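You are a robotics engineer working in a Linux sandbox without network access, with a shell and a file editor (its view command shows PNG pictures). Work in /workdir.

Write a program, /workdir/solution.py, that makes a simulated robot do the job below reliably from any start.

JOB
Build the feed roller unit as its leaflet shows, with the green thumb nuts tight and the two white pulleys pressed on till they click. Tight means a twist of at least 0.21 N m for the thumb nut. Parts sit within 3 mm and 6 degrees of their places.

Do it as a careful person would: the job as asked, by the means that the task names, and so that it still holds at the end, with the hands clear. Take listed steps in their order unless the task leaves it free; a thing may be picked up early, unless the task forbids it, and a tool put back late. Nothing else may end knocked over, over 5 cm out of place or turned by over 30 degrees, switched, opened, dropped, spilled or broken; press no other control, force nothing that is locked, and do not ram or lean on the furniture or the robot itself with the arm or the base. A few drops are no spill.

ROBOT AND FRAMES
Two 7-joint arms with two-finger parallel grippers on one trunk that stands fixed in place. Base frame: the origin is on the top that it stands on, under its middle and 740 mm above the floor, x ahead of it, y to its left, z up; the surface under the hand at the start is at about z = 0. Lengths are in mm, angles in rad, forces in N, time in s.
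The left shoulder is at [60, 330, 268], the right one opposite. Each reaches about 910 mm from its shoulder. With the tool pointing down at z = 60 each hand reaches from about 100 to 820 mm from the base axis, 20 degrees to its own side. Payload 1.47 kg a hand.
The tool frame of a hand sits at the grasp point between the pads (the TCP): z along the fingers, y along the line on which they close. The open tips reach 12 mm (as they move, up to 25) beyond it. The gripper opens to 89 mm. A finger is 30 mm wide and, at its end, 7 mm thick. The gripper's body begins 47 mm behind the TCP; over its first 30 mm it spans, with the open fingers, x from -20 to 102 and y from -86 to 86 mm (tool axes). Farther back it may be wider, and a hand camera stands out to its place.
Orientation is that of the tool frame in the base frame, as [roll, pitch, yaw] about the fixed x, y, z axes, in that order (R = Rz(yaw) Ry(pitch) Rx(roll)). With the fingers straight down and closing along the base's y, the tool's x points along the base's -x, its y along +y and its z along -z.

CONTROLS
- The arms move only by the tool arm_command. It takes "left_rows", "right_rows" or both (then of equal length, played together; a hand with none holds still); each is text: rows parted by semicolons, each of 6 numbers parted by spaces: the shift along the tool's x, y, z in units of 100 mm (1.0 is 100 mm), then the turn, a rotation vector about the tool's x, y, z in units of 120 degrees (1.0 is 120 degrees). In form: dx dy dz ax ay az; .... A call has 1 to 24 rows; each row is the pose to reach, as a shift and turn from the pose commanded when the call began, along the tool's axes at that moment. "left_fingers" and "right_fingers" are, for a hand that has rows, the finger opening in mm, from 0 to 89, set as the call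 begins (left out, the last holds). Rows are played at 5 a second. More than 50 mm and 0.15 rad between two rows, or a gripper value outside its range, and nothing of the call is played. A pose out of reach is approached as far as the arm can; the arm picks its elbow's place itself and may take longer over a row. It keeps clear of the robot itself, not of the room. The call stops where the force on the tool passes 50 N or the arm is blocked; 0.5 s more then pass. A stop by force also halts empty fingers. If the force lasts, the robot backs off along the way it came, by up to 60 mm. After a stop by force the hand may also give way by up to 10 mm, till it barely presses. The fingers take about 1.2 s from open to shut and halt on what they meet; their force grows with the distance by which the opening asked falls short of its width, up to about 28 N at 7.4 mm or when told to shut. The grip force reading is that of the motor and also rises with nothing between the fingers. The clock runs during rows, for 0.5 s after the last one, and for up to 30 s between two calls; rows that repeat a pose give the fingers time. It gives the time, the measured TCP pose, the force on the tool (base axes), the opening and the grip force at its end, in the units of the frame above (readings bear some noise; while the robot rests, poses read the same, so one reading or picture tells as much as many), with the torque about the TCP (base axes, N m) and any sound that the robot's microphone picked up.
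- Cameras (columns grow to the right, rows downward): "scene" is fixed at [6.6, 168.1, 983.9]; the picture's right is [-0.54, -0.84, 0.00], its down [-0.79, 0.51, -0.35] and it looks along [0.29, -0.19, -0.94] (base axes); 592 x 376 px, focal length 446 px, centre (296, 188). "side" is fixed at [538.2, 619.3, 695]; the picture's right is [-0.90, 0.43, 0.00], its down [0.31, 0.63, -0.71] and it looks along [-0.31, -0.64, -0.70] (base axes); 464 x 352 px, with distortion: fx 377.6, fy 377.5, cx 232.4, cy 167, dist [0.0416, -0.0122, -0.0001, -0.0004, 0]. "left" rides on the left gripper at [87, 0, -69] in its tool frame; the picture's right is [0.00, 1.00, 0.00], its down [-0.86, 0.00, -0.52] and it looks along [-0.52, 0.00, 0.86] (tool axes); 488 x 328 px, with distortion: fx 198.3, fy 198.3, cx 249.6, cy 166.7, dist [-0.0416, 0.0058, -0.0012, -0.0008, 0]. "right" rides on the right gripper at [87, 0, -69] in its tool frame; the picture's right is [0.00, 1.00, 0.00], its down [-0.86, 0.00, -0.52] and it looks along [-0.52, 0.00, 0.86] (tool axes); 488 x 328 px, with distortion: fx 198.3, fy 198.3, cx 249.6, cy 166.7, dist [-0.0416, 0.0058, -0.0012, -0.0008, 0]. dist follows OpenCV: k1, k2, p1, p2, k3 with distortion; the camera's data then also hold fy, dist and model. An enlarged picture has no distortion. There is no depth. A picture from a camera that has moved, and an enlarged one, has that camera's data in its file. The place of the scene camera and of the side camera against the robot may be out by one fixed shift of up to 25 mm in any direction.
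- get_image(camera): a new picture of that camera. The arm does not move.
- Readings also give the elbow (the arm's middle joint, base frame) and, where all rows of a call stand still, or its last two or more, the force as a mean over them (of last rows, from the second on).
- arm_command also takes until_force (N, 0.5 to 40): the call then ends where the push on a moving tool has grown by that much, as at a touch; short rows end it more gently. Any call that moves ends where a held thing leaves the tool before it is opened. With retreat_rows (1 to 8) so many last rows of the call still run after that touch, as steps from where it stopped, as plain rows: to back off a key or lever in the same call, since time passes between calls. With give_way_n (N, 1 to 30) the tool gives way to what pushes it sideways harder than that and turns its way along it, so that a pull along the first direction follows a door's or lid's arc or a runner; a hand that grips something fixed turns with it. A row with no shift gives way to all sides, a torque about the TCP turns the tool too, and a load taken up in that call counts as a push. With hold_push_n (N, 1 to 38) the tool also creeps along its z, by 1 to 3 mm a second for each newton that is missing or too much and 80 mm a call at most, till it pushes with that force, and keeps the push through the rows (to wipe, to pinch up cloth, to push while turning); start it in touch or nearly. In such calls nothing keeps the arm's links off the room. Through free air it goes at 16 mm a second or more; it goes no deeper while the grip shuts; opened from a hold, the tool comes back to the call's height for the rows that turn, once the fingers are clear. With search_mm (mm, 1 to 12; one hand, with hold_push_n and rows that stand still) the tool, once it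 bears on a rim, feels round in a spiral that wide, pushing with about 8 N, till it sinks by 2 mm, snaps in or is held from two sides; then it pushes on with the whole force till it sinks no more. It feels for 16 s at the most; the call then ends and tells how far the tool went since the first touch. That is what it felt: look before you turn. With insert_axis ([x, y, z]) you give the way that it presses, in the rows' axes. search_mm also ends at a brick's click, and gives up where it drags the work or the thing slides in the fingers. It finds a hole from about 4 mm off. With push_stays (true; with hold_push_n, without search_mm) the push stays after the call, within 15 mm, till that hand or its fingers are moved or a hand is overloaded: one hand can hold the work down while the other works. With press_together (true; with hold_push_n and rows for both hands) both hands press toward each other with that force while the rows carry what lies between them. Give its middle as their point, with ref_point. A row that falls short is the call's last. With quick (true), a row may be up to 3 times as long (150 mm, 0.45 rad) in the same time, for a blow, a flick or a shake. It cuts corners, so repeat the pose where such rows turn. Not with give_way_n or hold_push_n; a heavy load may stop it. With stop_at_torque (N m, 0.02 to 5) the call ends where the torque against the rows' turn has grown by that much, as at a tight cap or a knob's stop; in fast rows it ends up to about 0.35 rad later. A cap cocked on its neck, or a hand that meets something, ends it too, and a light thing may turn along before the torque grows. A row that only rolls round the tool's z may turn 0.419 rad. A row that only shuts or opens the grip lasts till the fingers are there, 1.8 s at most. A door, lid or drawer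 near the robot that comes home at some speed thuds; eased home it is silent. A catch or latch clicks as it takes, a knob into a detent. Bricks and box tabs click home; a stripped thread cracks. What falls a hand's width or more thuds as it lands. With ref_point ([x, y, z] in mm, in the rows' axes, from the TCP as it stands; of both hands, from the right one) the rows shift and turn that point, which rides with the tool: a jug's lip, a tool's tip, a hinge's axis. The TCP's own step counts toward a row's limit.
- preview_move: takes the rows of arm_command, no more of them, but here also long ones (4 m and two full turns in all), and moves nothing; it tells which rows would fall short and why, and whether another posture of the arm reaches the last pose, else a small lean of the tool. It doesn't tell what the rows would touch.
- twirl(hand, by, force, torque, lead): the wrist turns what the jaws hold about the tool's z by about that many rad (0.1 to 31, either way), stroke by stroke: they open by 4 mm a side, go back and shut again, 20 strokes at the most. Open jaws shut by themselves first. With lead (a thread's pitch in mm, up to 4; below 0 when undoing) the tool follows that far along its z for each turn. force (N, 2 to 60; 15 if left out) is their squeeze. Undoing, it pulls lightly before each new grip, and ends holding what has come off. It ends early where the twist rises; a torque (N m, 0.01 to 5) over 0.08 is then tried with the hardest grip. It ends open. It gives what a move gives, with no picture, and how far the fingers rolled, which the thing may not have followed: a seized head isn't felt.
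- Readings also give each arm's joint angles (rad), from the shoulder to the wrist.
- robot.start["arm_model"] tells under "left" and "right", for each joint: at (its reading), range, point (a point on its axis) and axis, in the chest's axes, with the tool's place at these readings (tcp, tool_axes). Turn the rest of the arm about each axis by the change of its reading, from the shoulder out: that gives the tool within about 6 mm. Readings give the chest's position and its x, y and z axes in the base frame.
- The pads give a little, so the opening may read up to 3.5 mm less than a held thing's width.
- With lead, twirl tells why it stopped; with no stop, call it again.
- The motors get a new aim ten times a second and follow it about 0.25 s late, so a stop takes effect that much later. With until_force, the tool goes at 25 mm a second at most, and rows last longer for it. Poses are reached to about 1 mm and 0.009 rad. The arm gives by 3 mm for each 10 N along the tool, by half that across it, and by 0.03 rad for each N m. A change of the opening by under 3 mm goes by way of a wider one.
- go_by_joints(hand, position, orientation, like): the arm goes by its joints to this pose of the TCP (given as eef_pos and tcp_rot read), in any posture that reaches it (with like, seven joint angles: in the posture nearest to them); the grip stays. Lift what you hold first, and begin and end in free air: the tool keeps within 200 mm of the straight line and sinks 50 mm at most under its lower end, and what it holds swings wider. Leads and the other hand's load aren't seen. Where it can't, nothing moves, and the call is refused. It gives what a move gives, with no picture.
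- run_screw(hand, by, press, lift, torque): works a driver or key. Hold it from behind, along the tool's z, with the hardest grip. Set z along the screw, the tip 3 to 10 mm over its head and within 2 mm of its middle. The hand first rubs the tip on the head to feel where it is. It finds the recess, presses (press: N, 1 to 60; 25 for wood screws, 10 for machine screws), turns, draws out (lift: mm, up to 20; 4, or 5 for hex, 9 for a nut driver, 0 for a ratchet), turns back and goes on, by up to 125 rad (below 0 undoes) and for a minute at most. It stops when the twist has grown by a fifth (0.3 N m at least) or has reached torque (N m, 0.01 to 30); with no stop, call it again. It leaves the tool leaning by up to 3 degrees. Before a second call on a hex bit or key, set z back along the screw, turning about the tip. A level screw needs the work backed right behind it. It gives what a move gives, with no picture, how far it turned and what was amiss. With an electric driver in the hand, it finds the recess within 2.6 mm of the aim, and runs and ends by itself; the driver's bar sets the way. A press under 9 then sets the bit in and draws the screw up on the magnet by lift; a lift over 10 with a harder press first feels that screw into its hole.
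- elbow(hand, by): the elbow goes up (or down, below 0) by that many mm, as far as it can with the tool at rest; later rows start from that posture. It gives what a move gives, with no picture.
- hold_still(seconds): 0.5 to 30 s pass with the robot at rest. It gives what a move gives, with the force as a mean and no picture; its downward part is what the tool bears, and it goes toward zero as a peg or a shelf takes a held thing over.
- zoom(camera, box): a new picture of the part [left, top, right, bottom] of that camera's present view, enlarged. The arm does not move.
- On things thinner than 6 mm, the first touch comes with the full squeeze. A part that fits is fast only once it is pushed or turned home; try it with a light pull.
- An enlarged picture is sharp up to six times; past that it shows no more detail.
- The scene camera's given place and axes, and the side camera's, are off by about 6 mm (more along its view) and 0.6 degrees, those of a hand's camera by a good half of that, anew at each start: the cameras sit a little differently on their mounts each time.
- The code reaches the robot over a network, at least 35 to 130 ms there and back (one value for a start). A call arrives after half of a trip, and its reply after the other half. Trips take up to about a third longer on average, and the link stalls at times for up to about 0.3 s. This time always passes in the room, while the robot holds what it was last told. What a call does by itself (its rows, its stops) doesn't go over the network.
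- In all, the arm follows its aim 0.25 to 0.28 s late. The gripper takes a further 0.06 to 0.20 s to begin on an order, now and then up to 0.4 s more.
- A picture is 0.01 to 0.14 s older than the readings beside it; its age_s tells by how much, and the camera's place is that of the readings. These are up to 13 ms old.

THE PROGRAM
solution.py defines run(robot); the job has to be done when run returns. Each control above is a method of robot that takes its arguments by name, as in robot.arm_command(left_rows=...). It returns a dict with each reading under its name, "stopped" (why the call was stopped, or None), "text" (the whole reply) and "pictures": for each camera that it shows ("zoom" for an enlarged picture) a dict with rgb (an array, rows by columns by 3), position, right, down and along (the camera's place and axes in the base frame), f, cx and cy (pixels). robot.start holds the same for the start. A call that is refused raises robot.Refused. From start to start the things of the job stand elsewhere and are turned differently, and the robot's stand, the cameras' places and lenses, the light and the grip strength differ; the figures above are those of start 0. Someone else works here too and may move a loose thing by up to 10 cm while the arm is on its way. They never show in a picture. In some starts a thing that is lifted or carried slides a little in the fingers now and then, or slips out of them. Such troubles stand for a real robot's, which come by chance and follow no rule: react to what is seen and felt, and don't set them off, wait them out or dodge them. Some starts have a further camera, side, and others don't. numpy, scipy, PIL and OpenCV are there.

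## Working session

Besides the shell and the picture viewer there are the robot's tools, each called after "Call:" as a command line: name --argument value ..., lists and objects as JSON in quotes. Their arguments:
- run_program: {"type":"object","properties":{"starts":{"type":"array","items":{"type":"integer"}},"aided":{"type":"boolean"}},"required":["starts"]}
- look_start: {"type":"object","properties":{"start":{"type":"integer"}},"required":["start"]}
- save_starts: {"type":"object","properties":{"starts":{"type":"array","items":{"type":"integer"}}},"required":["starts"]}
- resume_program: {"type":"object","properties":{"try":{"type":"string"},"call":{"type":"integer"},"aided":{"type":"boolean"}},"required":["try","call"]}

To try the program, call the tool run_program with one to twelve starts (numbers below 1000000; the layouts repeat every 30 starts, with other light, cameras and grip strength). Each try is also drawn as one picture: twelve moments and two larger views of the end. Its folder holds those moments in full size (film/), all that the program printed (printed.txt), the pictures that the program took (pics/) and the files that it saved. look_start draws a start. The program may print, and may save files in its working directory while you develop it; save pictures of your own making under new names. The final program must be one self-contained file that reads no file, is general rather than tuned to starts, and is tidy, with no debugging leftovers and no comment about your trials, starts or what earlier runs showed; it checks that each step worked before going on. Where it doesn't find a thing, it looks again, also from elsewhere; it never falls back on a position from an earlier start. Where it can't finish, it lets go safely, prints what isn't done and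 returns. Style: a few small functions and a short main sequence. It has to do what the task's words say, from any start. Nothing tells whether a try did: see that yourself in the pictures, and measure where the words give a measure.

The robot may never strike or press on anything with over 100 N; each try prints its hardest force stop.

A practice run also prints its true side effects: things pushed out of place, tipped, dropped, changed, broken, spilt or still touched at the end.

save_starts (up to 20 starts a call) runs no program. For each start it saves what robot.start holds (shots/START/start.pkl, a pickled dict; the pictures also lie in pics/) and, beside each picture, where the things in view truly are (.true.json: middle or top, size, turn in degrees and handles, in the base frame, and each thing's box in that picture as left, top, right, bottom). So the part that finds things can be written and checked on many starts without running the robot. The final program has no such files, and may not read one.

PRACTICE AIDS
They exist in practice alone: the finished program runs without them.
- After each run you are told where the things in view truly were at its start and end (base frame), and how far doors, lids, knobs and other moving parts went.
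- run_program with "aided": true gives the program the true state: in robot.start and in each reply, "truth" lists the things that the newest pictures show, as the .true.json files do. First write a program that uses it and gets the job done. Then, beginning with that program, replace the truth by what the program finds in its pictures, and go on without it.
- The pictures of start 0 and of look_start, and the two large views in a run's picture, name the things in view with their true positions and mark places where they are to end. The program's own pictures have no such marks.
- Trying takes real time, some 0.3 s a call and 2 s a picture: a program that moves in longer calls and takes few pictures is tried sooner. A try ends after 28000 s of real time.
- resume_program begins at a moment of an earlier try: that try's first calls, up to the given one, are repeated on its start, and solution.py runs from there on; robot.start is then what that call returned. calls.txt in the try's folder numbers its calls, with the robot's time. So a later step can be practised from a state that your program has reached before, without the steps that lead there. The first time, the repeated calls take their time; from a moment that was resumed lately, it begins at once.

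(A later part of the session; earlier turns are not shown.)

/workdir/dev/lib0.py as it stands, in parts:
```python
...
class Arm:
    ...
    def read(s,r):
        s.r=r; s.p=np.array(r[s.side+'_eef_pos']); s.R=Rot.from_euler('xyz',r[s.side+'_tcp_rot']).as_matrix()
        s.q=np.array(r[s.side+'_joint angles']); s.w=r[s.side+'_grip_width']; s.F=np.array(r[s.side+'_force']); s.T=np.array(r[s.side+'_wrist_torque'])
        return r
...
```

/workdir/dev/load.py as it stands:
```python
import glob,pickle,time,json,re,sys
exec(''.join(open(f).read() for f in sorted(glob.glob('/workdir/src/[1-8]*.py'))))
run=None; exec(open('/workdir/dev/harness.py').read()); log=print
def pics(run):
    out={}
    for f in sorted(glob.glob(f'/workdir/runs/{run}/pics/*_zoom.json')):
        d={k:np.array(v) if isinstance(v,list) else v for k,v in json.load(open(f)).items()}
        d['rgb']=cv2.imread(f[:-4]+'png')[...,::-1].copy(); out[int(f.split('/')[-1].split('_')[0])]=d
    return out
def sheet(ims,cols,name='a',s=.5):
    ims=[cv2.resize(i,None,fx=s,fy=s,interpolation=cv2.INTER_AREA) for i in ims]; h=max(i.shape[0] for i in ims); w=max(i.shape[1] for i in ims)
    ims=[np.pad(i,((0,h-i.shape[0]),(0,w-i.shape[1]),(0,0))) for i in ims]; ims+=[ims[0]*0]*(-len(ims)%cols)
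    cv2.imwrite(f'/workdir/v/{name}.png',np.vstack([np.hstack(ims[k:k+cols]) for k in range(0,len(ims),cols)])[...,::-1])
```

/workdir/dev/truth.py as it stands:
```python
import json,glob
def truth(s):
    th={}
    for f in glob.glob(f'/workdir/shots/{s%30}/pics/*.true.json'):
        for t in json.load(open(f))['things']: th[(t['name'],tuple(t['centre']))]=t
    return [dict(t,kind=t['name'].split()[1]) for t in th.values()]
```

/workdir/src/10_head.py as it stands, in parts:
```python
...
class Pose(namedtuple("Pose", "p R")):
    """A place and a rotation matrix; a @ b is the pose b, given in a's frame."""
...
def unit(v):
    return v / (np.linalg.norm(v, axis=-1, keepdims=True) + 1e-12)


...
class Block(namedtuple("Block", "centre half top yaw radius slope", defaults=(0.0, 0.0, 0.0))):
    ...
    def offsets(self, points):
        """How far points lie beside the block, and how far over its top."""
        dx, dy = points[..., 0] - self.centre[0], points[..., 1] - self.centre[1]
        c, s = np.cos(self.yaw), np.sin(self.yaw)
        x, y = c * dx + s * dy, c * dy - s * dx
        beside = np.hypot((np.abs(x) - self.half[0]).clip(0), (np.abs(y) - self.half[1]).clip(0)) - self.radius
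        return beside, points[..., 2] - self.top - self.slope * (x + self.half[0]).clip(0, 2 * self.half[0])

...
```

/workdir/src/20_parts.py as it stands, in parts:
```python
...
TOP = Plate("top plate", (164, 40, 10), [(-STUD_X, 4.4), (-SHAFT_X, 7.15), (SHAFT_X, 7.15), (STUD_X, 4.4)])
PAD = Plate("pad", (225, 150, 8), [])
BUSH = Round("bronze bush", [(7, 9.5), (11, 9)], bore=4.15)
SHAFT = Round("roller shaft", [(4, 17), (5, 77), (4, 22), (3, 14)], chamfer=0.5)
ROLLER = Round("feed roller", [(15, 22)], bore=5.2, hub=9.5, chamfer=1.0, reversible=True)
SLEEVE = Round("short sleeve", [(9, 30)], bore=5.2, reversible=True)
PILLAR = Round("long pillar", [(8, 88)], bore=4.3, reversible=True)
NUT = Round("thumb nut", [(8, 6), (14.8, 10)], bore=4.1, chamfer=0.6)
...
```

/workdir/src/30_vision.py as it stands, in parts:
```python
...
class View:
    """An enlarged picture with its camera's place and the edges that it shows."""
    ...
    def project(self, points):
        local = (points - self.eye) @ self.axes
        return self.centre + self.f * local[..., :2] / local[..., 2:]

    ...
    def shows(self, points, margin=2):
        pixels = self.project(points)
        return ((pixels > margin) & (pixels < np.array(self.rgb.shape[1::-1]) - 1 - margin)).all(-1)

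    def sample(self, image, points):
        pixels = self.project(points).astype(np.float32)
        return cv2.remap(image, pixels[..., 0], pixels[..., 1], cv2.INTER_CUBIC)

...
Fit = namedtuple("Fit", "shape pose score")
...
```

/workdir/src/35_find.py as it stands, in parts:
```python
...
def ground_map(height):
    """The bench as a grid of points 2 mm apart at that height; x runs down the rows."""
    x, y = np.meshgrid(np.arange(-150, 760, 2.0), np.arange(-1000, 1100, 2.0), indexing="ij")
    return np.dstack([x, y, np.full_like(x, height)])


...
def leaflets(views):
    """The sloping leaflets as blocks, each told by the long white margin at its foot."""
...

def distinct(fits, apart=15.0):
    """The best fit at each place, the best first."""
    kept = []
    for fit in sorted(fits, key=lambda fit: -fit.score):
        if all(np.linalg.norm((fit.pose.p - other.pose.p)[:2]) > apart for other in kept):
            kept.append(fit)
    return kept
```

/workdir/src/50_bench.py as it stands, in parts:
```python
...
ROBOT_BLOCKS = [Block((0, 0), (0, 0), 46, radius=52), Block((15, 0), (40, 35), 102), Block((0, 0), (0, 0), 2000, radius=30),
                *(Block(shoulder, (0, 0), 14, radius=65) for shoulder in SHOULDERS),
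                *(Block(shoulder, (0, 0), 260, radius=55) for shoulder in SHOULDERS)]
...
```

Call:
run_program --starts '[3,7,8,9,13,15,21,24]'

```text
start 3: the program ran to its end; ended at 193 s after 121 calls; force stops 0; side effects: none; picture: runs/015_start3/film.png
truly, at the start (base frame, mm): bronze bush middle [79.0, 77.0, 9.0], turned -96.0 degrees; roller shaft middle [331.0, 252.0, 75.0], turned 90.0 degrees; feed roller middle [244.0, 473.0, 11.0], turned 54.0 degrees; feed roller middle [115.0, 156.0, 11.0], turned -66.0 degrees; short sleeve middle [312.0, 466.0, 15.0], turned 45.0 degrees; long pillar middle [331.0, 364.0, 52.0], turned 90.0 degrees; bronze bush middle [120.0, 82.0, 9.0], turned 7.0 degrees; bronze bush middle [385.0, -106.0, 11.0], turned 90.0 degrees; roller shaft middle [353.0, -28.0, 75.0], turned 86.0 degrees; feed roller middle [297.0, -100.0, 19.0], turned 56.0 degrees; feed roller middle [266.0, 129.0, 15.0], turned -79.0 degrees; short sleeve middle [-11.0, 171.0, 15.0], turned -78.0 degrees; long pillar middle [346.0, -139.0, 52.0], turned 86.0 degrees; bronze bush middle [262.0, -191.0, 9.0], turned -99.0 degrees; top plate middle [320.0, 108.0, 5.0], turned -76.0 degrees; thumb nut middle [220.0, 404.0, 15.0], turned 177.0 degrees
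truly, at the end (base frame, mm): bronze bush middle [79.0, 77.0, 9.0], turned -96.0 degrees; roller shaft middle [331.0, 252.0, 75.0], turned 90.0 degrees; feed roller middle [244.0, 473.0, 11.0], turned 54.0 degrees; feed roller middle [115.0, 156.0, 11.0], turned -66.0 degrees; short sleeve middle [312.0, 466.0, 15.0], turned 45.0 degrees; long pillar middle [331.0, 364.0, 52.0], turned 90.0 degrees; bronze bush middle [120.0, 82.0, 9.0], turned 7.0 degrees; bronze bush middle [385.0, -106.0, 11.0], turned 90.0 degrees; roller shaft middle [353.0, -28.0, 75.0], turned 86.0 degrees; feed roller middle [297.0, -100.0, 19.0], turned 56.0 degrees; feed roller middle [266.0, 129.0, 15.0], turned -79.0 degrees; short sleeve middle [-11.0, 171.0, 15.0], turned -78.0 degrees; long pillar middle [346.0, -139.0, 52.0], turned 86.0 degrees; bronze bush middle [262.0, -191.0, 9.0], turned -99.0 degrees; top plate middle [320.0, 108.0, 5.0], turned -76.0 degrees; thumb nut middle [220.0, 404.0, 15.0], turned 177.0 degrees
calls 121 clock 192.5 real 161

start 7: the program ran to its end; ended at 170 s after 112 calls; force stops 0; side effects: none; picture: runs/015_start7/film.png
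truly, at the start (base frame, mm): bronze bush middle [237.0, 37.0, 9.0], turned 82.0 degrees; roller shaft middle [382.0, -148.0, 75.0], turned 90.0 degrees; feed roller middle [96.0, -147.0, 11.0], turned -45.0 degrees; feed roller middle [335.0, -242.0, 11.0], turned -49.0 degrees; short sleeve middle [445.0, -100.0, 15.0], turned 56.0 degrees; long pillar middle [382.0, -36.0, 52.0], turned 90.0 degrees; bronze bush middle [118.0, 54.0, 9.0], turned -178.0 degrees; bronze bush middle [423.0, -361.0, 9.0], turned -1.0 degrees; roller shaft middle [315.0, -427.0, 75.0], turned 92.0 degrees; feed roller middle [113.0, -432.0, 19.0], turned -75.0 degrees; feed roller middle [271.0, -545.0, 19.0], turned -26.0 degrees; short sleeve middle [333.0, -485.0, 23.0], turned -76.0 degrees; long pillar middle [319.0, -539.0, 52.0], turned 92.0 degrees; bronze bush middle [250.0, -495.0, 17.0], turned -179.0 degrees; top plate middle [382.0, -290.0, 5.0], turned -90.0 degrees; thumb nut middle [175.0, -218.0, 8.0], turned -130.0 degrees
truly, at the end (base frame, mm): bronze bush middle [237.0, 37.0, 9.0], turned 82.0 degrees; roller shaft middle [382.0, -148.0, 75.0], turned 90.0 degrees; feed roller middle [96.0, -147.0, 11.0], turned -45.0 degrees; feed roller middle [335.0, -242.0, 11.0], turned -49.0 degrees; short sleeve middle [445.0, -100.0, 15.0], turned 56.0 degrees; long pillar middle [382.0, -36.0, 52.0], turned 90.0 degrees; bronze bush middle [118.0, 54.0, 9.0], turned -178.0 degrees; bronze bush middle [423.0, -361.0, 9.0], turned -1.0 degrees; roller shaft middle [315.0, -427.0, 75.0], turned 92.0 degrees; feed roller middle [113.0, -432.0, 19.0], turned -75.0 degrees; feed roller middle [271.0, -545.0, 19.0], turned -26.0 degrees; short sleeve middle [333.0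, -485.0, 23.0], turned -76.0 degrees; long pillar middle [319.0, -539.0, 52.0], turned 92.0 degrees; bronze bush middle [250.0, -495.0, 17.0], turned -179.0 degrees; top plate middle [382.0, -290.0, 5.0], turned -90.0 degrees; thumb nut middle [175.0, -218.0, 8.0], turned -130.0 degrees
calls 112 clock 169.5 real 131

start 8: the program ran to its end; ended at 202 s after 129 calls; force stops 0; side effects: none; picture: runs/015_start8/film.png
truly, at the start (base frame, mm): bronze bush middle [95.0, 232.0, 9.0], turned 78.0 degrees; roller shaft middle [381.0, 152.0, 75.0], turned 90.0 degrees; feed roller middle [98.0, 35.0, 11.0], turned -67.0 degrees; feed roller middle [403.0, 340.0, 11.0], turned -128.0 degrees; short sleeve middle [388.0, 98.0, 9.0], turned 17.0 degrees; long pillar middle [381.0, 264.0, 52.0], turned 90.0 degrees; bronze bush middle [371.0, 216.0, 17.0], turned -25.0 degrees; bronze bush middle [321.0, -263.0, 11.0], turned 1.0 degrees; roller shaft middle [372.0, -117.0, 75.0], turned 91.0 degrees; feed roller middle [432.0, -160.0, 11.0], turned 12.0 degrees; feed roller middle [123.0, -196.0, 11.0], turned -177.0 degrees; short sleeve middle [364.0, -50.0, 15.0], turned 1.0 degrees; long pillar middle [375.0, -229.0, 52.0], turned 91.0 degrees; bronze bush middle [249.0, -184.0, 17.0], turned 153.0 degrees; top plate middle [426.0, 8.0, 5.0], turned -91.0 degrees; thumb nut middle [487.0, 312.0, 8.0], turned -146.0 degrees
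truly, at the end (base frame, mm): bronze bush middle [95.0, 232.0, 9.0], turned 78.0 degrees; roller shaft middle [381.0, 152.0, 75.0], turned 90.0 degrees; feed roller middle [98.0, 35.0, 11.0], turned -67.0 degrees; feed roller middle [403.0, 340.0, 11.0], turned -128.0 degrees; short sleeve middle [388.0, 98.0, 9.0], turned 17.0 degrees; long pillar middle [381.0, 264.0, 52.0], turned 90.0 degrees; bronze bush middle [371.0, 216.0, 17.0], turned -25.0 degrees; bronze bush middle [321.0, -263.0, 11.0], turned 1.0 degrees; roller shaft middle [372.0, -117.0, 75.0], turned 91.0 degrees; feed roller middle [432.0, -160.0, 11.0], turned 12.0 degrees; feed roller middle [123.0, -196.0, 11.0], turned -177.0 degrees; short sleeve middle [364.0, -50.0, 15.0], turned 1.0 degrees; long pillar middle [375.0, -229.0, 52.0], turned 91.0 degrees; bronze bush middle [249.0, -184.0, 17.0], turned 153.0 degrees; top plate middle [426.0, 8.0, 5.0], turned -91.0 degrees; thumb nut middle [487.0, 312.0, 8.0], turned -146.0 degrees
calls 129 clock 201.7 real 170

start 9: the program ran to its end; ended at 171 s after 113 calls; force stops 0; side effects: none; picture: runs/015_start9/film.png
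truly, at the start (base frame, mm): bronze bush middle [221.0, 438.0, 17.0], turned -45.0 degrees; roller shaft middle [328.0, 316.0, 75.0], turned 92.0 degrees; feed roller middle [342.0, 491.0, 11.0], turned 127.0 degrees; feed roller middle [53.0, 430.0, 11.0], turned -91.0 degrees; short sleeve middle [368.0, 228.0, 15.0], turned 116.0 degrees; long pillar middle [324.0, 428.0, 52.0], turned 92.0 degrees; bronze bush middle [113.0, 155.0, 9.0], turned 27.0 degrees; bronze bush middle [275.0, 266.0, 10.0], turned -118.0 degrees; roller shaft middle [266.0, 30.0, 75.0], turned 99.0 degrees; feed roller middle [295.0, 128.0, 21.0], turned 124.0 degrees; feed roller middle [430.0, -114.0, 11.0], turned 164.0 degrees; short sleeve middle [360.0, 114.0, 15.0], turned 75.0 degrees; long pillar middle [283.0, -81.0, 52.0], turned 99.0 degrees; bronze bush middle [60.0, 84.0, 9.0], turned -132.0 degrees; top plate middle [309.0, 173.0, 5.0], turned -88.0 degrees; thumb nut middle [42.0, 202.0, 8.0], turned -28.0 degrees
truly, at the end (base frame, mm): bronze bush middle [221.0, 438.0, 17.0], turned -45.0 degrees; roller shaft middle [328.0, 316.0, 75.0], turned 92.0 degrees; feed roller middle [342.0, 491.0, 11.0], turned 127.0 degrees; feed roller middle [53.0, 430.0, 11.0], turned -91.0 degrees; short sleeve middle [368.0, 228.0, 15.0], turned 116.0 degrees; long pillar middle [324.0, 428.0, 52.0], turned 92.0 degrees; bronze bush middle [113.0, 155.0, 9.0], turned 27.0 degrees; bronze bush middle [275.0, 266.0, 10.0], turned -118.0 degrees; roller shaft middle [266.0, 30.0, 75.0], turned 99.0 degrees; feed roller middle [295.0, 128.0, 21.0], turned 124.0 degrees; feed roller middle [430.0, -114.0, 11.0], turned 164.0 degrees; short sleeve middle [360.0, 114.0, 15.0],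 turned 75.0 degrees; long pillar middle [283.0, -81.0, 52.0], turned 99.0 degrees; bronze bush middle [60.0, 84.0, 9.0], turned -132.0 degrees; top plate middle [309.0, 173.0, 5.0], turned -88.0 degrees; thumb nut middle [42.0, 202.0, 8.0], turned -28.0 degrees
calls 113 clock 170.9 real 146

start 13: the program ran to its end; ended at 133 s after 87 calls; force stops 0; side effects: none; picture: runs/015_start13/film.png
truly, at the start (base frame, mm): bronze bush middle [443.0, 529.0, 9.0], turned 69.0 degrees; roller shaft middle [382.0, 652.0, 75.0], turned 90.0 degrees; feed roller middle [92.0, 782.0, 11.0], turned -95.0 degrees; feed roller middle [231.0, 753.0, 19.0], turned -93.0 degrees; short sleeve middle [442.0, 727.0, 15.0], turned -107.0 degrees; long pillar middle [382.0, 764.0, 52.0], turned 90.0 degrees; bronze bush middle [338.0, 840.0, 9.0], turned 56.0 degrees; bronze bush middle [147.0, 571.0, 9.0], turned 80.0 degrees; roller shaft middle [356.0, 362.0, 75.0], turned 85.0 degrees; feed roller middle [299.0, 298.0, 19.0], turned 53.0 degrees; feed roller middle [196.0, 161.0, 11.0], turned -49.0 degrees; short sleeve middle [171.0, 457.0, 15.0], turned 100.0 degrees; long pillar middle [346.0, 250.0, 52.0], turned 85.0 degrees; bronze bush middle [385.0, 300.0, 11.0], turned -94.0 degrees; top plate middle [392.0, 535.0, 5.0], turned -90.0 degrees; thumb nut middle [123.0, 632.0, 8.0], turned 147.0 degrees
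truly, at the end (base frame, mm): bronze bush middle [443.0, 529.0, 9.0], turned 69.0 degrees; roller shaft middle [382.0, 652.0, 75.0], turned 90.0 degrees; feed roller middle [92.0, 782.0, 11.0], turned -95.0 degrees; feed roller middle [231.0, 753.0, 19.0], turned -93.0 degrees; short sleeve middle [442.0, 727.0, 15.0], turned -107.0 degrees; long pillar middle [382.0, 764.0, 52.0], turned 90.0 degrees; bronze bush middle [338.0, 840.0, 9.0], turned 56.0 degrees; bronze bush middle [147.0, 571.0, 9.0], turned 80.0 degrees; roller shaft middle [356.0, 362.0, 75.0], turned 85.0 degrees; feed roller middle [299.0, 298.0, 19.0], turned 53.0 degrees; feed roller middle [196.0, 161.0, 11.0], turned -49.0 degrees; short sleeve middle [171.0, 457.0, 15.0], turned 100.0 degrees; long pillar middle [346.0, 250.0, 52.0], turned 85.0 degrees; bronze bush middle [385.0, 300.0, 11.0], turned -94.0 degrees; top plate middle [392.0, 535.0, 5.0], turned -90.0 degrees; thumb nut middle [123.0, 632.0, 8.0], turned 147.0 degrees
calls 87 clock 132.8 real 104

start 15: the program ran to its end; ended at 188 s after 125 calls; force stops 0; side effects: none; picture: runs/015_start15/film.png
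truly, at the start (base frame, mm): bronze bush middle [338.0, 81.0, 9.0], turned -146.0 degrees; roller shaft middle [381.0, 152.0, 75.0], turned 90.0 degrees; feed roller middle [501.0, 241.0, 11.0], turned -62.0 degrees; feed roller middle [157.0, 87.0, 11.0], turned 55.0 degrees; short sleeve middle [163.0, 240.0, 9.0], turned 95.0 degrees; long pillar middle [381.0, 264.0, 52.0], turned 90.0 degrees; bronze bush middle [325.0, 267.0, 17.0], turned -39.0 degrees; bronze bush middle [362.0, -83.0, 9.0], turned -86.0 degrees; roller shaft middle [382.0, -132.0, 75.0], turned 90.0 degrees; feed roller middle [159.0, -83.0, 11.0], turned 179.0 degrees; feed roller middle [148.0, -165.0, 11.0], turned -146.0 degrees; short sleeve middle [335.0, -24.0, 15.0], turned 115.0 degrees; long pillar middle [382.0, -244.0, 52.0], turned 90.0 degrees; bronze bush middle [103.0, -223.0, 9.0], turned 156.0 degrees; top plate middle [409.0, 23.0, 5.0], turned -107.0 degrees; thumb nut middle [265.0, 357.0, 8.0], turned -128.0 degrees
truly, at the end (base frame, mm): bronze bush middle [338.0, 81.0, 9.0], turned -146.0 degrees; roller shaft middle [381.0, 152.0, 75.0], turned 90.0 degrees; feed roller middle [501.0, 241.0, 11.0], turned -62.0 degrees; feed roller middle [157.0, 87.0, 11.0], turned 55.0 degrees; short sleeve middle [163.0, 240.0, 9.0], turned 95.0 degrees; long pillar middle [381.0, 264.0, 52.0], turned 90.0 degrees; bronze bush middle [325.0, 267.0, 17.0], turned -39.0 degrees; bronze bush middle [362.0, -83.0, 9.0], turned -86.0 degrees; roller shaft middle [382.0, -132.0, 75.0], turned 90.0 degrees; feed roller middle [159.0, -83.0, 11.0], turned 179.0 degrees; feed roller middle [148.0, -165.0, 11.0], turned -146.0 degrees; short sleeve middle [335.0, -24.0, 15.0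], turned 115.0 degrees; long pillar middle [382.0, -244.0, 52.0], turned 90.0 degrees; bronze bush middle [103.0, -223.0, 9.0], turned 156.0 degrees; top plate middle [409.0, 23.0, 5.0], turned -107.0 degrees; thumb nut middle [265.0, 357.0, 8.0], turned -128.0 degrees
calls 125 clock 187.4 real 142

start 21: the program ran to its end; ended at 186 s after 124 calls; force stops 0; side effects: none; picture: runs/015_start21/film.png
truly, at the start (base frame, mm): bronze bush middle [123.0, 64.0, 9.0], turned 0.0 degrees; roller shaft middle [381.0, 152.0, 75.0], turned 90.0 degrees; feed roller middle [76.0, 210.0, 11.0], turned 178.0 degrees; feed roller middle [439.0, 93.0, 11.0], turned -11.0 degrees; short sleeve middle [100.0, 121.0, 15.0], turned 114.0 degrees; long pillar middle [381.0, 264.0, 52.0], turned 90.0 degrees; bronze bush middle [400.0, 57.0, 10.0], turned -79.0 degrees; bronze bush middle [319.0, -252.0, 17.0], turned -92.0 degrees; roller shaft middle [379.0, -172.0, 75.0], turned 87.0 degrees; feed roller middle [451.0, -42.0, 11.0], turned 89.0 degrees; feed roller middle [113.0, -224.0, 11.0], turned 118.0 degrees; short sleeve middle [164.0, 41.0, 15.0], turned 138.0 degrees; long pillar middle [372.0, -283.0, 52.0], turned 87.0 degrees; bronze bush middle [125.0, -142.0, 9.0], turned -154.0 degrees; top plate middle [362.0, -27.0, 5.0], turned -91.0 degrees; thumb nut middle [349.0, 211.0, 16.0], turned 34.0 degrees
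truly, at the end (base frame, mm): bronze bush middle [123.0, 64.0, 9.0], turned 0.0 degrees; roller shaft middle [381.0, 152.0, 75.0], turned 90.0 degrees; feed roller middle [76.0, 210.0, 11.0], turned 178.0 degrees; feed roller middle [439.0, 93.0, 11.0], turned -11.0 degrees; short sleeve middle [100.0, 121.0, 15.0], turned 114.0 degrees; long pillar middle [381.0, 264.0, 52.0], turned 90.0 degrees; bronze bush middle [400.0, 57.0, 10.0], turned -79.0 degrees; bronze bush middle [319.0, -252.0, 17.0], turned -92.0 degrees; roller shaft middle [379.0, -172.0, 75.0], turned 87.0 degrees; feed roller middle [451.0, -42.0, 11.0], turned 89.0 degrees; feed roller middle [113.0, -224.0, 11.0], turned 118.0 degrees; short sleeve middle [164.0, 41.0, 15.0], turned 138.0 degrees; long pillar middle [372.0, -283.0, 52.0], turned 87.0 degrees; bronze bush middle [125.0, -142.0, 9.0], turned -154.0 degrees; top plate middle [362.0, -27.0, 5.0], turned -91.0 degrees; thumb nut middle [349.0, 211.0, 16.0], turned 34.0 degrees
calls 124 clock 186.3 real 161

start 24: the program ran to its end; ended at 183 s after 121 calls; force stops 0; side effects: none; picture: runs/015_start24/film.png
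truly, at the start (base frame, mm): bronze bush middle [360.0, 233.0, 17.0], turned -58.0 degrees; roller shaft middle [346.0, 155.0, 75.0], turned 96.0 degrees; feed roller middle [383.0, 76.0, 11.0], turned -141.0 degrees; feed roller middle [82.0, 44.0, 11.0], turned -157.0 degrees; short sleeve middle [56.0, 155.0, 15.0], turned -102.0 degrees; long pillar middle [335.0, 266.0, 52.0], turned 96.0 degrees; bronze bush middle [287.0, 33.0, 9.0], turned -150.0 degrees; bronze bush middle [95.0, -63.0, 9.0], turned 62.0 degrees; roller shaft middle [332.0, -182.0, 75.0], turned 90.0 degrees; feed roller middle [181.0, -215.0, 19.0], turned -55.0 degrees; feed roller middle [251.0, -321.0, 17.0], turned 10.0 degrees; short sleeve middle [26.0, -201.0, 15.0], turned 23.0 degrees; long pillar middle [332.0, -294.0, 52.0], turned 90.0 degrees; bronze bush middle [426.0, -318.0, 9.0], turned 159.0 degrees; top plate middle [356.0, -44.0, 5.0], turned -98.0 degrees; thumb nut middle [70.0, 205.0, 8.0], turned -25.0 degrees
truly, at the end (base frame, mm): bronze bush middle [360.0, 233.0, 17.0], turned -58.0 degrees; roller shaft middle [346.0, 155.0, 75.0], turned 96.0 degrees; feed roller middle [383.0, 76.0, 11.0], turned -141.0 degrees; feed roller middle [82.0, 44.0, 11.0], turned -157.0 degrees; short sleeve middle [56.0, 155.0, 15.0], turned -102.0 degrees; long pillar middle [335.0, 266.0, 52.0], turned 96.0 degrees; bronze bush middle [287.0, 33.0, 9.0], turned -150.0 degrees; bronze bush middle [95.0, -63.0, 9.0], turned 62.0 degrees; roller shaft middle [332.0, -182.0, 75.0], turned 90.0 degrees; feed roller middle [181.0, -215.0, 19.0], turned -55.0 degrees; feed roller middle [251.0, -321.0, 17.0], turned 10.0 degrees; short sleeve middle [26.0, -201.0, 15.0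], turned 23.0 degrees; long pillar middle [332.0, -294.0, 52.0], turned 90.0 degrees; bronze bush middle [426.0, -318.0, 9.0], turned 159.0 degrees; top plate middle [356.0, -44.0, 5.0], turned -98.0 degrees; thumb nut middle [70.0, 205.0, 8.0], turned -25.0 degrees
calls 121 clock 182.8 real 144
```

```bash
cd /workdir; grep -h '^cal\|REFUSED\|stopped\|Error' runs/015_*/log.txt | cut -c1-220
```

```text
cal left [ 1.53 -3.69  1.54] [ 0.06 -0.06  0.24] [260.26 509.54   7.09] 89.95524337389149 0.7570433060552204
cal right [ 2.21  0.12 -7.53] [-0.06  0.22 -0.27] [262.13  10.76   7.69] 90.01944240510743 0.77849221799177
cal left [1.24 2.21 5.38] [ 0.2  -0.03 -0.01] [261.22   8.6    6.72] 89.99764992846424 0.7650632715661612
  #98 go_by_joints hand=right position=[170.9  162.74 230.6 ] orientation=[3.14 0.   3.14] REFUSED it found no way there; nothing moved
  #99 go_by_joints hand=right position=[ 59.28 149.59 201.28] orientation=[ 3.14 -0.63  0.52] REFUSED it found no way there; nothing moved
cal right [ 3.44 -3.9  -1.95] [ 0.12 -0.18 -0.02] [260.91   9.91   7.62] 90.03830751049479 0.6681574154130039
cal left [ 1.83  2.24 -7.17] [ 0.31 -0.07 -0.05] [262.74  10.37   6.71] 89.99490896184834 0.7231704394139937
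cal right [ 1.07 -3.35 -8.92] [ 0.16 -0.18  0.19] [210.66 -39.62   7.71] 90.01162201550895 0.7462181018503141
  #88 go_by_joints hand=left position=[  83.78 -130.41  199.28] orientation=[ 3.14 -0.63 -0.26] REFUSED it found no way there; nothing moved
cal left [-1.42 -4.94  0.29] [ 0.42  0.14 -0.32] [212.82 -39.11   6.9 ] 89.98636170445742 0.8075054620062991
  #112 go_by_joints hand=right position=[-49.19 154.29 211.06] orientation=[ 3.14 -0.63  0.  ] REFUSED it found no way there; nothing moved
  #113 go_by_joints hand=right position=[-48.14 146.48 203.  ] orientation=[ 3.14 -0.63  0.26] REFUSED it found no way there; nothing moved
  #58 go_by_joints hand=right position=[274.4  240.29 201.21] orientation=[ 3.14 -0.42 -0.79] REFUSED it found no way there; nothing moved
cal right [ 0.67  0.38 -1.85] [-0.14 -0.44  0.11] [211.52 110.38   8.01] 90.02174231216237 0.7356829795982367
cal left [-1.59  0.05 -5.08] [ 0.1  -0.27  0.14] [211.67 108.77   7.2 ] 90.01351376187843 0.7824173042218765
cal right [-1.98 -0.46 -3.03] [ 0.05  0.22 -0.06] [ 261.03 -290.08    7.89] 89.9548423425155 0.7147532536222997
cal left [ 2.96 -2.57  5.7 ] [0.1  0.24 0.11] [ 260.54 -288.84    6.8 ] 90.04989415786237 0.6837044933746571
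cal right [ 5.09  0.96 -1.64] [ 0.15  0.13 -0.15] [261.72  10.     7.66] 90.03420301137837 0.7549819023926394
cal left [ 0.8  -0.56 -2.28] [-0.53 -0.35 -0.06] [260.56  10.86   7.3 ] 90.02614270564347 0.7909285300484682
  #51 go_by_joints hand=right position=[214.72 190.61 259.95] orientation=[3.14 0.42 1.57] REFUSED it found no way there; nothing moved
  #56 go_by_joints hand=right position=[244.81 274.52 202.19] orientation=[ 3.14 -0.21 -0.26] REFUSED it found no way there; nothing moved
  #59 go_by_joints hand=right position=[ 96.09 126.82 202.19] orientation=[ 3.14 -0.21 -1.31] REFUSED it found no way there; nothing moved
cal right [ 0.3  -0.29 -3.88] [ 0.47  0.08 -0.22] [211.69 158.87   7.72] 90.06438907978624 0.7948990864593554
cal left [-0.26 -1.59  5.14] [-0.55 -0.01 -0.15] [211.   160.1    7.23] 90.04005398786478 0.7479727651382706
```

```bash
cd /workdir && python3 - <<'EOF'
p='src/35_find.py'; s=open(p).read()
s=s.replace('''def distinct(''','''def poles(views, shape, allowed):
    """Places where the long part may stand, told by its upright flanks."""
    points = ground_map(0.0)[::, ::]
    points = cv2.resize(points.astype(np.float32), None, fx=2, fy=2)
    rows, columns = np.nonzero(allowed(points))
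    points = points[rows.min():rows.max(), columns.min():columns.max()]
    total, count = np.zeros((2, *points.shape[:2]))
    for view in views:
        usable = view.shows(points + 35 * Z) & view.shows(points + 95 * Z)
        if not usable.any():
            continue
        v, u = np.indices(view.field.shape[:2])
        nadir = view.project(view.eye - Z) * view.scale
        normal = -np.exp(2j * np.arctan2(v - nadir[1], u - nadir[0]))
        upright = (view.field[..., 0] * normal.real + view.field[..., 1] * normal.imag).astype(np.float32)
        upright = cv2.resize(upright, view.rgb.shape[1::-1])
        flank = shape.radius * unit(np.cross(Z, points - view.eye))
        sides = [np.mean([view.sample(upright, points + side + z * Z) for z in range(35, 96, 12)], axis=0)
                 for side in (flank, -flank)]
        weight = usable * np.linalg.norm(points[..., :2] - view.eye[:2], axis=-1).clip(0, 150)
        total, count = total + weight * np.minimum(*sides), count + weight
    score = total / (count + 60) * allowed(points)
    peaks = (score > 0.12) & (score == cv2.dilate(score, np.ones((15, 15))))
    return [Fit(shape, Pose(point + Z * (PAD.length + shape.length / 2), np.eye(3)), value)
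            for point, value in zip(points[peaks], score[peaks])]


def distinct(''')
open(p,'w').write(s)
EOF
cat > dev/data.py <<'EOF'
from load import *
from truth import *
K={'bush':BUSH,'roller':ROLLER,'sleeve':SLEEVE,'nut':NUT,'pillar':PILLAR,'shaft':SHAFT,'plate':TOP}
def data(s,run='015'):
    r=f'{run}_start{s}'; D=pickle.load(open(f'/workdir/runs/{r}/d.pkl','rb')); P=pics(r); keys=sorted(P); V=[]; k=0
    for side in ('left','right'):
        d=D[side]; V+=[View(P[i],500,d['error'],d['grey']) for i in keys[k:k+d['n']]]; k+=d['n']
    return D,P,V,Pose(*D['left']['base'])
def region(V,base):
    blocks=leaflets(V)+ROBOT_BLOCKS
    def allowed(p):
        p=p*(1,1,0); ok=(np.abs(p[...,1]-base.p[1])<430)&(p[...,0]<620)&(p[...,0]>-90)
        for b in blocks: ok&=b.offsets(p)[0]>3
        return ok
    return allowed
EOF
cat > dev/t_pole.py <<'EOF'
from data import *
for s in (3,7,8,9,13,15,21,24):
    D,P,V,base=data(s); al=region(V,base); t0=time.time()
    for k in ('shaft','pillar'):
        out=[]
        for f in distinct(poles(V,K[k],al))[:7]:
            t=min(truth(s),key=lambda t:np.linalg.norm(f.pose.p[:2]-t['centre'][:2])); d=np.linalg.norm(f.pose.p[:2]-t['centre'][:2])
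            out.append('%.2f:%s'%(f.score,'%s%.0f'%(t['kind'][:3],d) if d<20 else (f.pose.p[:2]-base.p[:2]).astype(int)))
        print(s,k,*out)
print(time.time()-t0)
EOF
cd dev; python3 t_pole.py
```

```text
3 shaft 0.43:[-58 -23] 0.36:[ -72 -222] 0.34:pil12 0.33:[-59  44] 0.33:[ 165 -392] 0.32:[-273 -131] 0.31:[-275  -86]
3 pillar 0.47:pil2 0.40:[ 177 -419] 0.40:[ 177 -388] 0.38:[394 219] 0.36:pil2 0.35:sle18 0.34:[ 152 -225]
7 shaft 0.43:sha2 0.37:[ 145 -428] 0.35:[-318  265] 0.35:[-323  313] 0.32:sha3 0.29:[-176  166] 0.29:[-346  303]
7 pillar 0.42:pil2 0.42:pil16 0.37:[-335  311] 0.34:pil2 0.32:[ 148 -383] 0.31:[ 149 -424] 0.30:[133 160]
8 shaft 0.52:sha2 0.39:sha6 0.34:pil3 0.34:[ 101 -325] 0.33:rol15 0.32:[ 247 -352] 0.28:[  1 -67]
8 pillar 0.45:pil16 0.40:sha14 0.39:pil2 0.37:pil2 0.33:pil17 0.31:[ 152 -356] 0.31:[ 125 -110]
9 shaft 0.39:sha1 0.37:[-269 -137] 0.35:[-282 -185] 0.34:[ 154 -417] 0.34:[ 165 -429] 0.31:[ 167 -405] 0.31:[123 352]
9 pillar 0.42:pil2 0.41:[ 178 -410] 0.41:[-275 -139] 0.36:[ 178 -427] 0.35:[ 156 -411] 0.35:pil1 0.35:[ 178 -393]
13 shaft 0.33:[  75 -404] 0.29:sha12 0.28:[ 86 265] 0.27:[110 -24] 0.27:pla15 0.26:rol15 0.24:[ 149 -423]
13 pillar 0.39:pil2 0.33:[ 148 -429] 0.33:[  76 -407] 0.30:rol5 0.30:[156  20] 0.28:[ 348 -219] 0.27:sle14
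15 shaft 0.47:sha2 0.36:sha4 0.36:sha15 0.32:[ 147 -419] 0.30:rol18 0.30:[-328   10] 0.30:rol17
15 pillar 0.55:sha13 0.42:sha20 0.41:[-320    9] 0.36:pil2 0.34:[ 154 -351] 0.34:[ 155 -183] 0.31:rol10
21 shaft 0.44:sha4 0.35:[-336  -33] 0.31:[125 -28] 0.29:[125 -45] 0.29:[-324   14] 0.28:[125 -62] 0.27:[-239 -257]
21 pillar 0.43:sha14 0.43:[ 150 -353] 0.41:pil2 0.37:pil1 0.36:[132 124] 0.34:[-352   18] 0.31:pil18
24 shaft 0.43:[ 164 -424] 0.39:[-287   14] 0.36:[ 149 -429] 0.35:[-271   62] 0.33:[172   7] 0.32:[  80 -324] 0.30:[-71 165]
24 pillar 0.44:[ 175 -428] 0.43:pil2 0.42:[ 175 -408] 0.41:pil2 0.37:[ 152 -421] 0.35:[-302   11] 0.34:[-282   61]
36.32696604728699
```

```bash
cd /workdir/dev; cat > t_x.py <<'EOF'
from data import *
ims=[]
for s in (3,9,13,24):
    D,P,V,base=data(s); row=[]
    for t in truth(s):
        if t['kind']!='shaft': continue
        c=np.array(t['centre']); n=0
        for v in V:
            if v.shows(c-50*Z,10) and v.shows(c+30*Z,10) and n<3:
                u,w=v.project(c); row.append(cv2.resize(cv2.getRectSubPix(v.rgb,(120,120),(u,w)),None,fx=2,fy=2,interpolation=cv2.INTER_CUBIC)); n+=1
    row=(row+[row[0]*0]*6)[:5]
    for t,side,ns in D['close']:
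        if t['kind']=='shaft':
            for n in ns: row.append(cv2.resize(P[n]['rgb'][:,80:407],(240,240),interpolation=cv2.INTER_AREA))
    ims+=row
sheet(ims,7,s=1)
EOF
python3 t_x.py
```

```text
Traceback (most recent call last):
  File "/workdir/dev/t_x.py", line 14, in <module>
    for n in ns: row.append(cv2.resize(P[n]['rgb'][:,80:407],(240,240),interpolation=cv2.INTER_AREA))
                                       ~^^^
KeyError: 121
```

View /workdir/v/a.png

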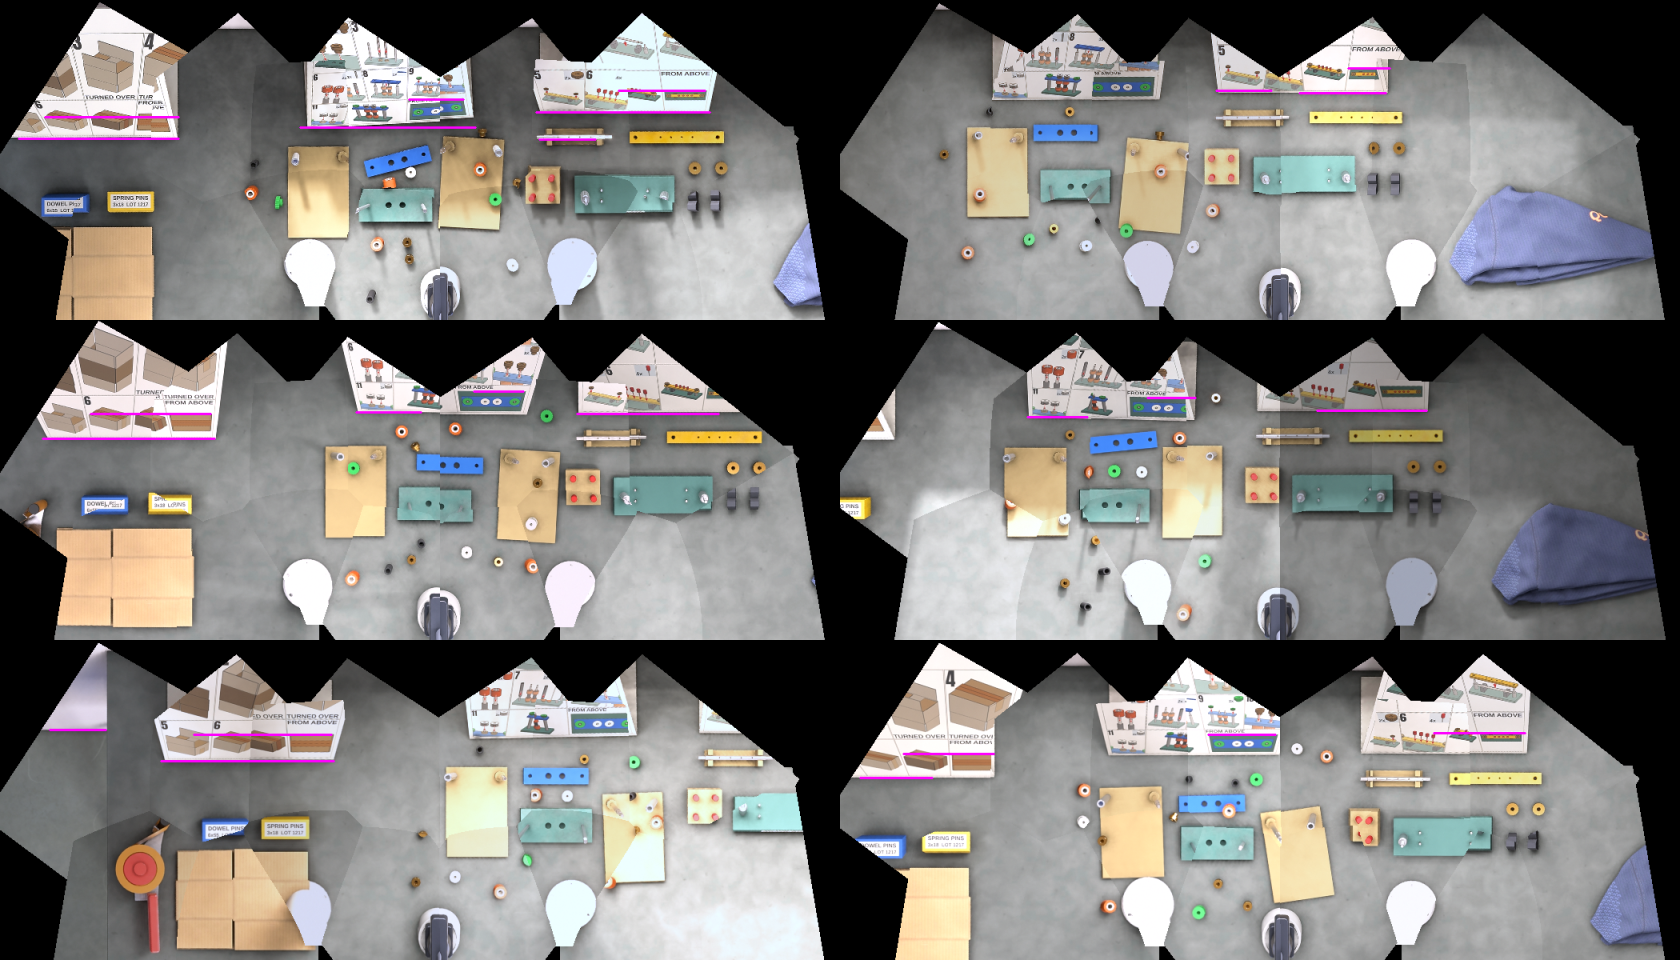

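```bash
cd /workdir; ls; ls src dev; wc -l src/* dev/*
```

```text
__pycache__
dev
mont.py
pics
runs
shots
solution.py
src
start0
v
xb.sh
dev:
cal0.npy
data.py
fit0.py
harness.py
lib0.py
load.py
mk_truth.py
t_cal.py
t_cal2.py
t_crops.py
t_dims.py
t_flat.py
t_g.py
t_hint.py
t_mos.py
t_pole.py
t_x.py
truth.py
x1.py
x2.py
x3.py
x_common.py
x_truth.py

src:
10_head.py
20_parts.py
30_vision.py
35_find.py
40_arm.py
50_bench.py
  119 src/10_head.py
   90 src/20_parts.py
  177 src/30_vision.py
   99 src/35_find.py
  123 src/40_arm.py
  113 src/50_bench.py
    2 dev/cal0.npy
   15 dev/data.py
   56 dev/fit0.py
   44 dev/harness.py
   45 dev/lib0.py
   13 dev/load.py
   20 dev/mk_truth.py
   29 dev/t_cal.py
    9 dev/t_cal2.py
   15 dev/t_crops.py
   33 dev/t_dims.py
   13 dev/t_flat.py
   24 dev/t_g.py
   32 dev/t_hint.py
   14 dev/t_mos.py
   10 dev/t_pole.py
   16 dev/t_x.py
    6 dev/truth.py
   26 dev/x1.py
   17 dev/x2.py
   24 dev/x3.py
   52 dev/x_common.py
    7 dev/x_truth.py
 1243 total
```

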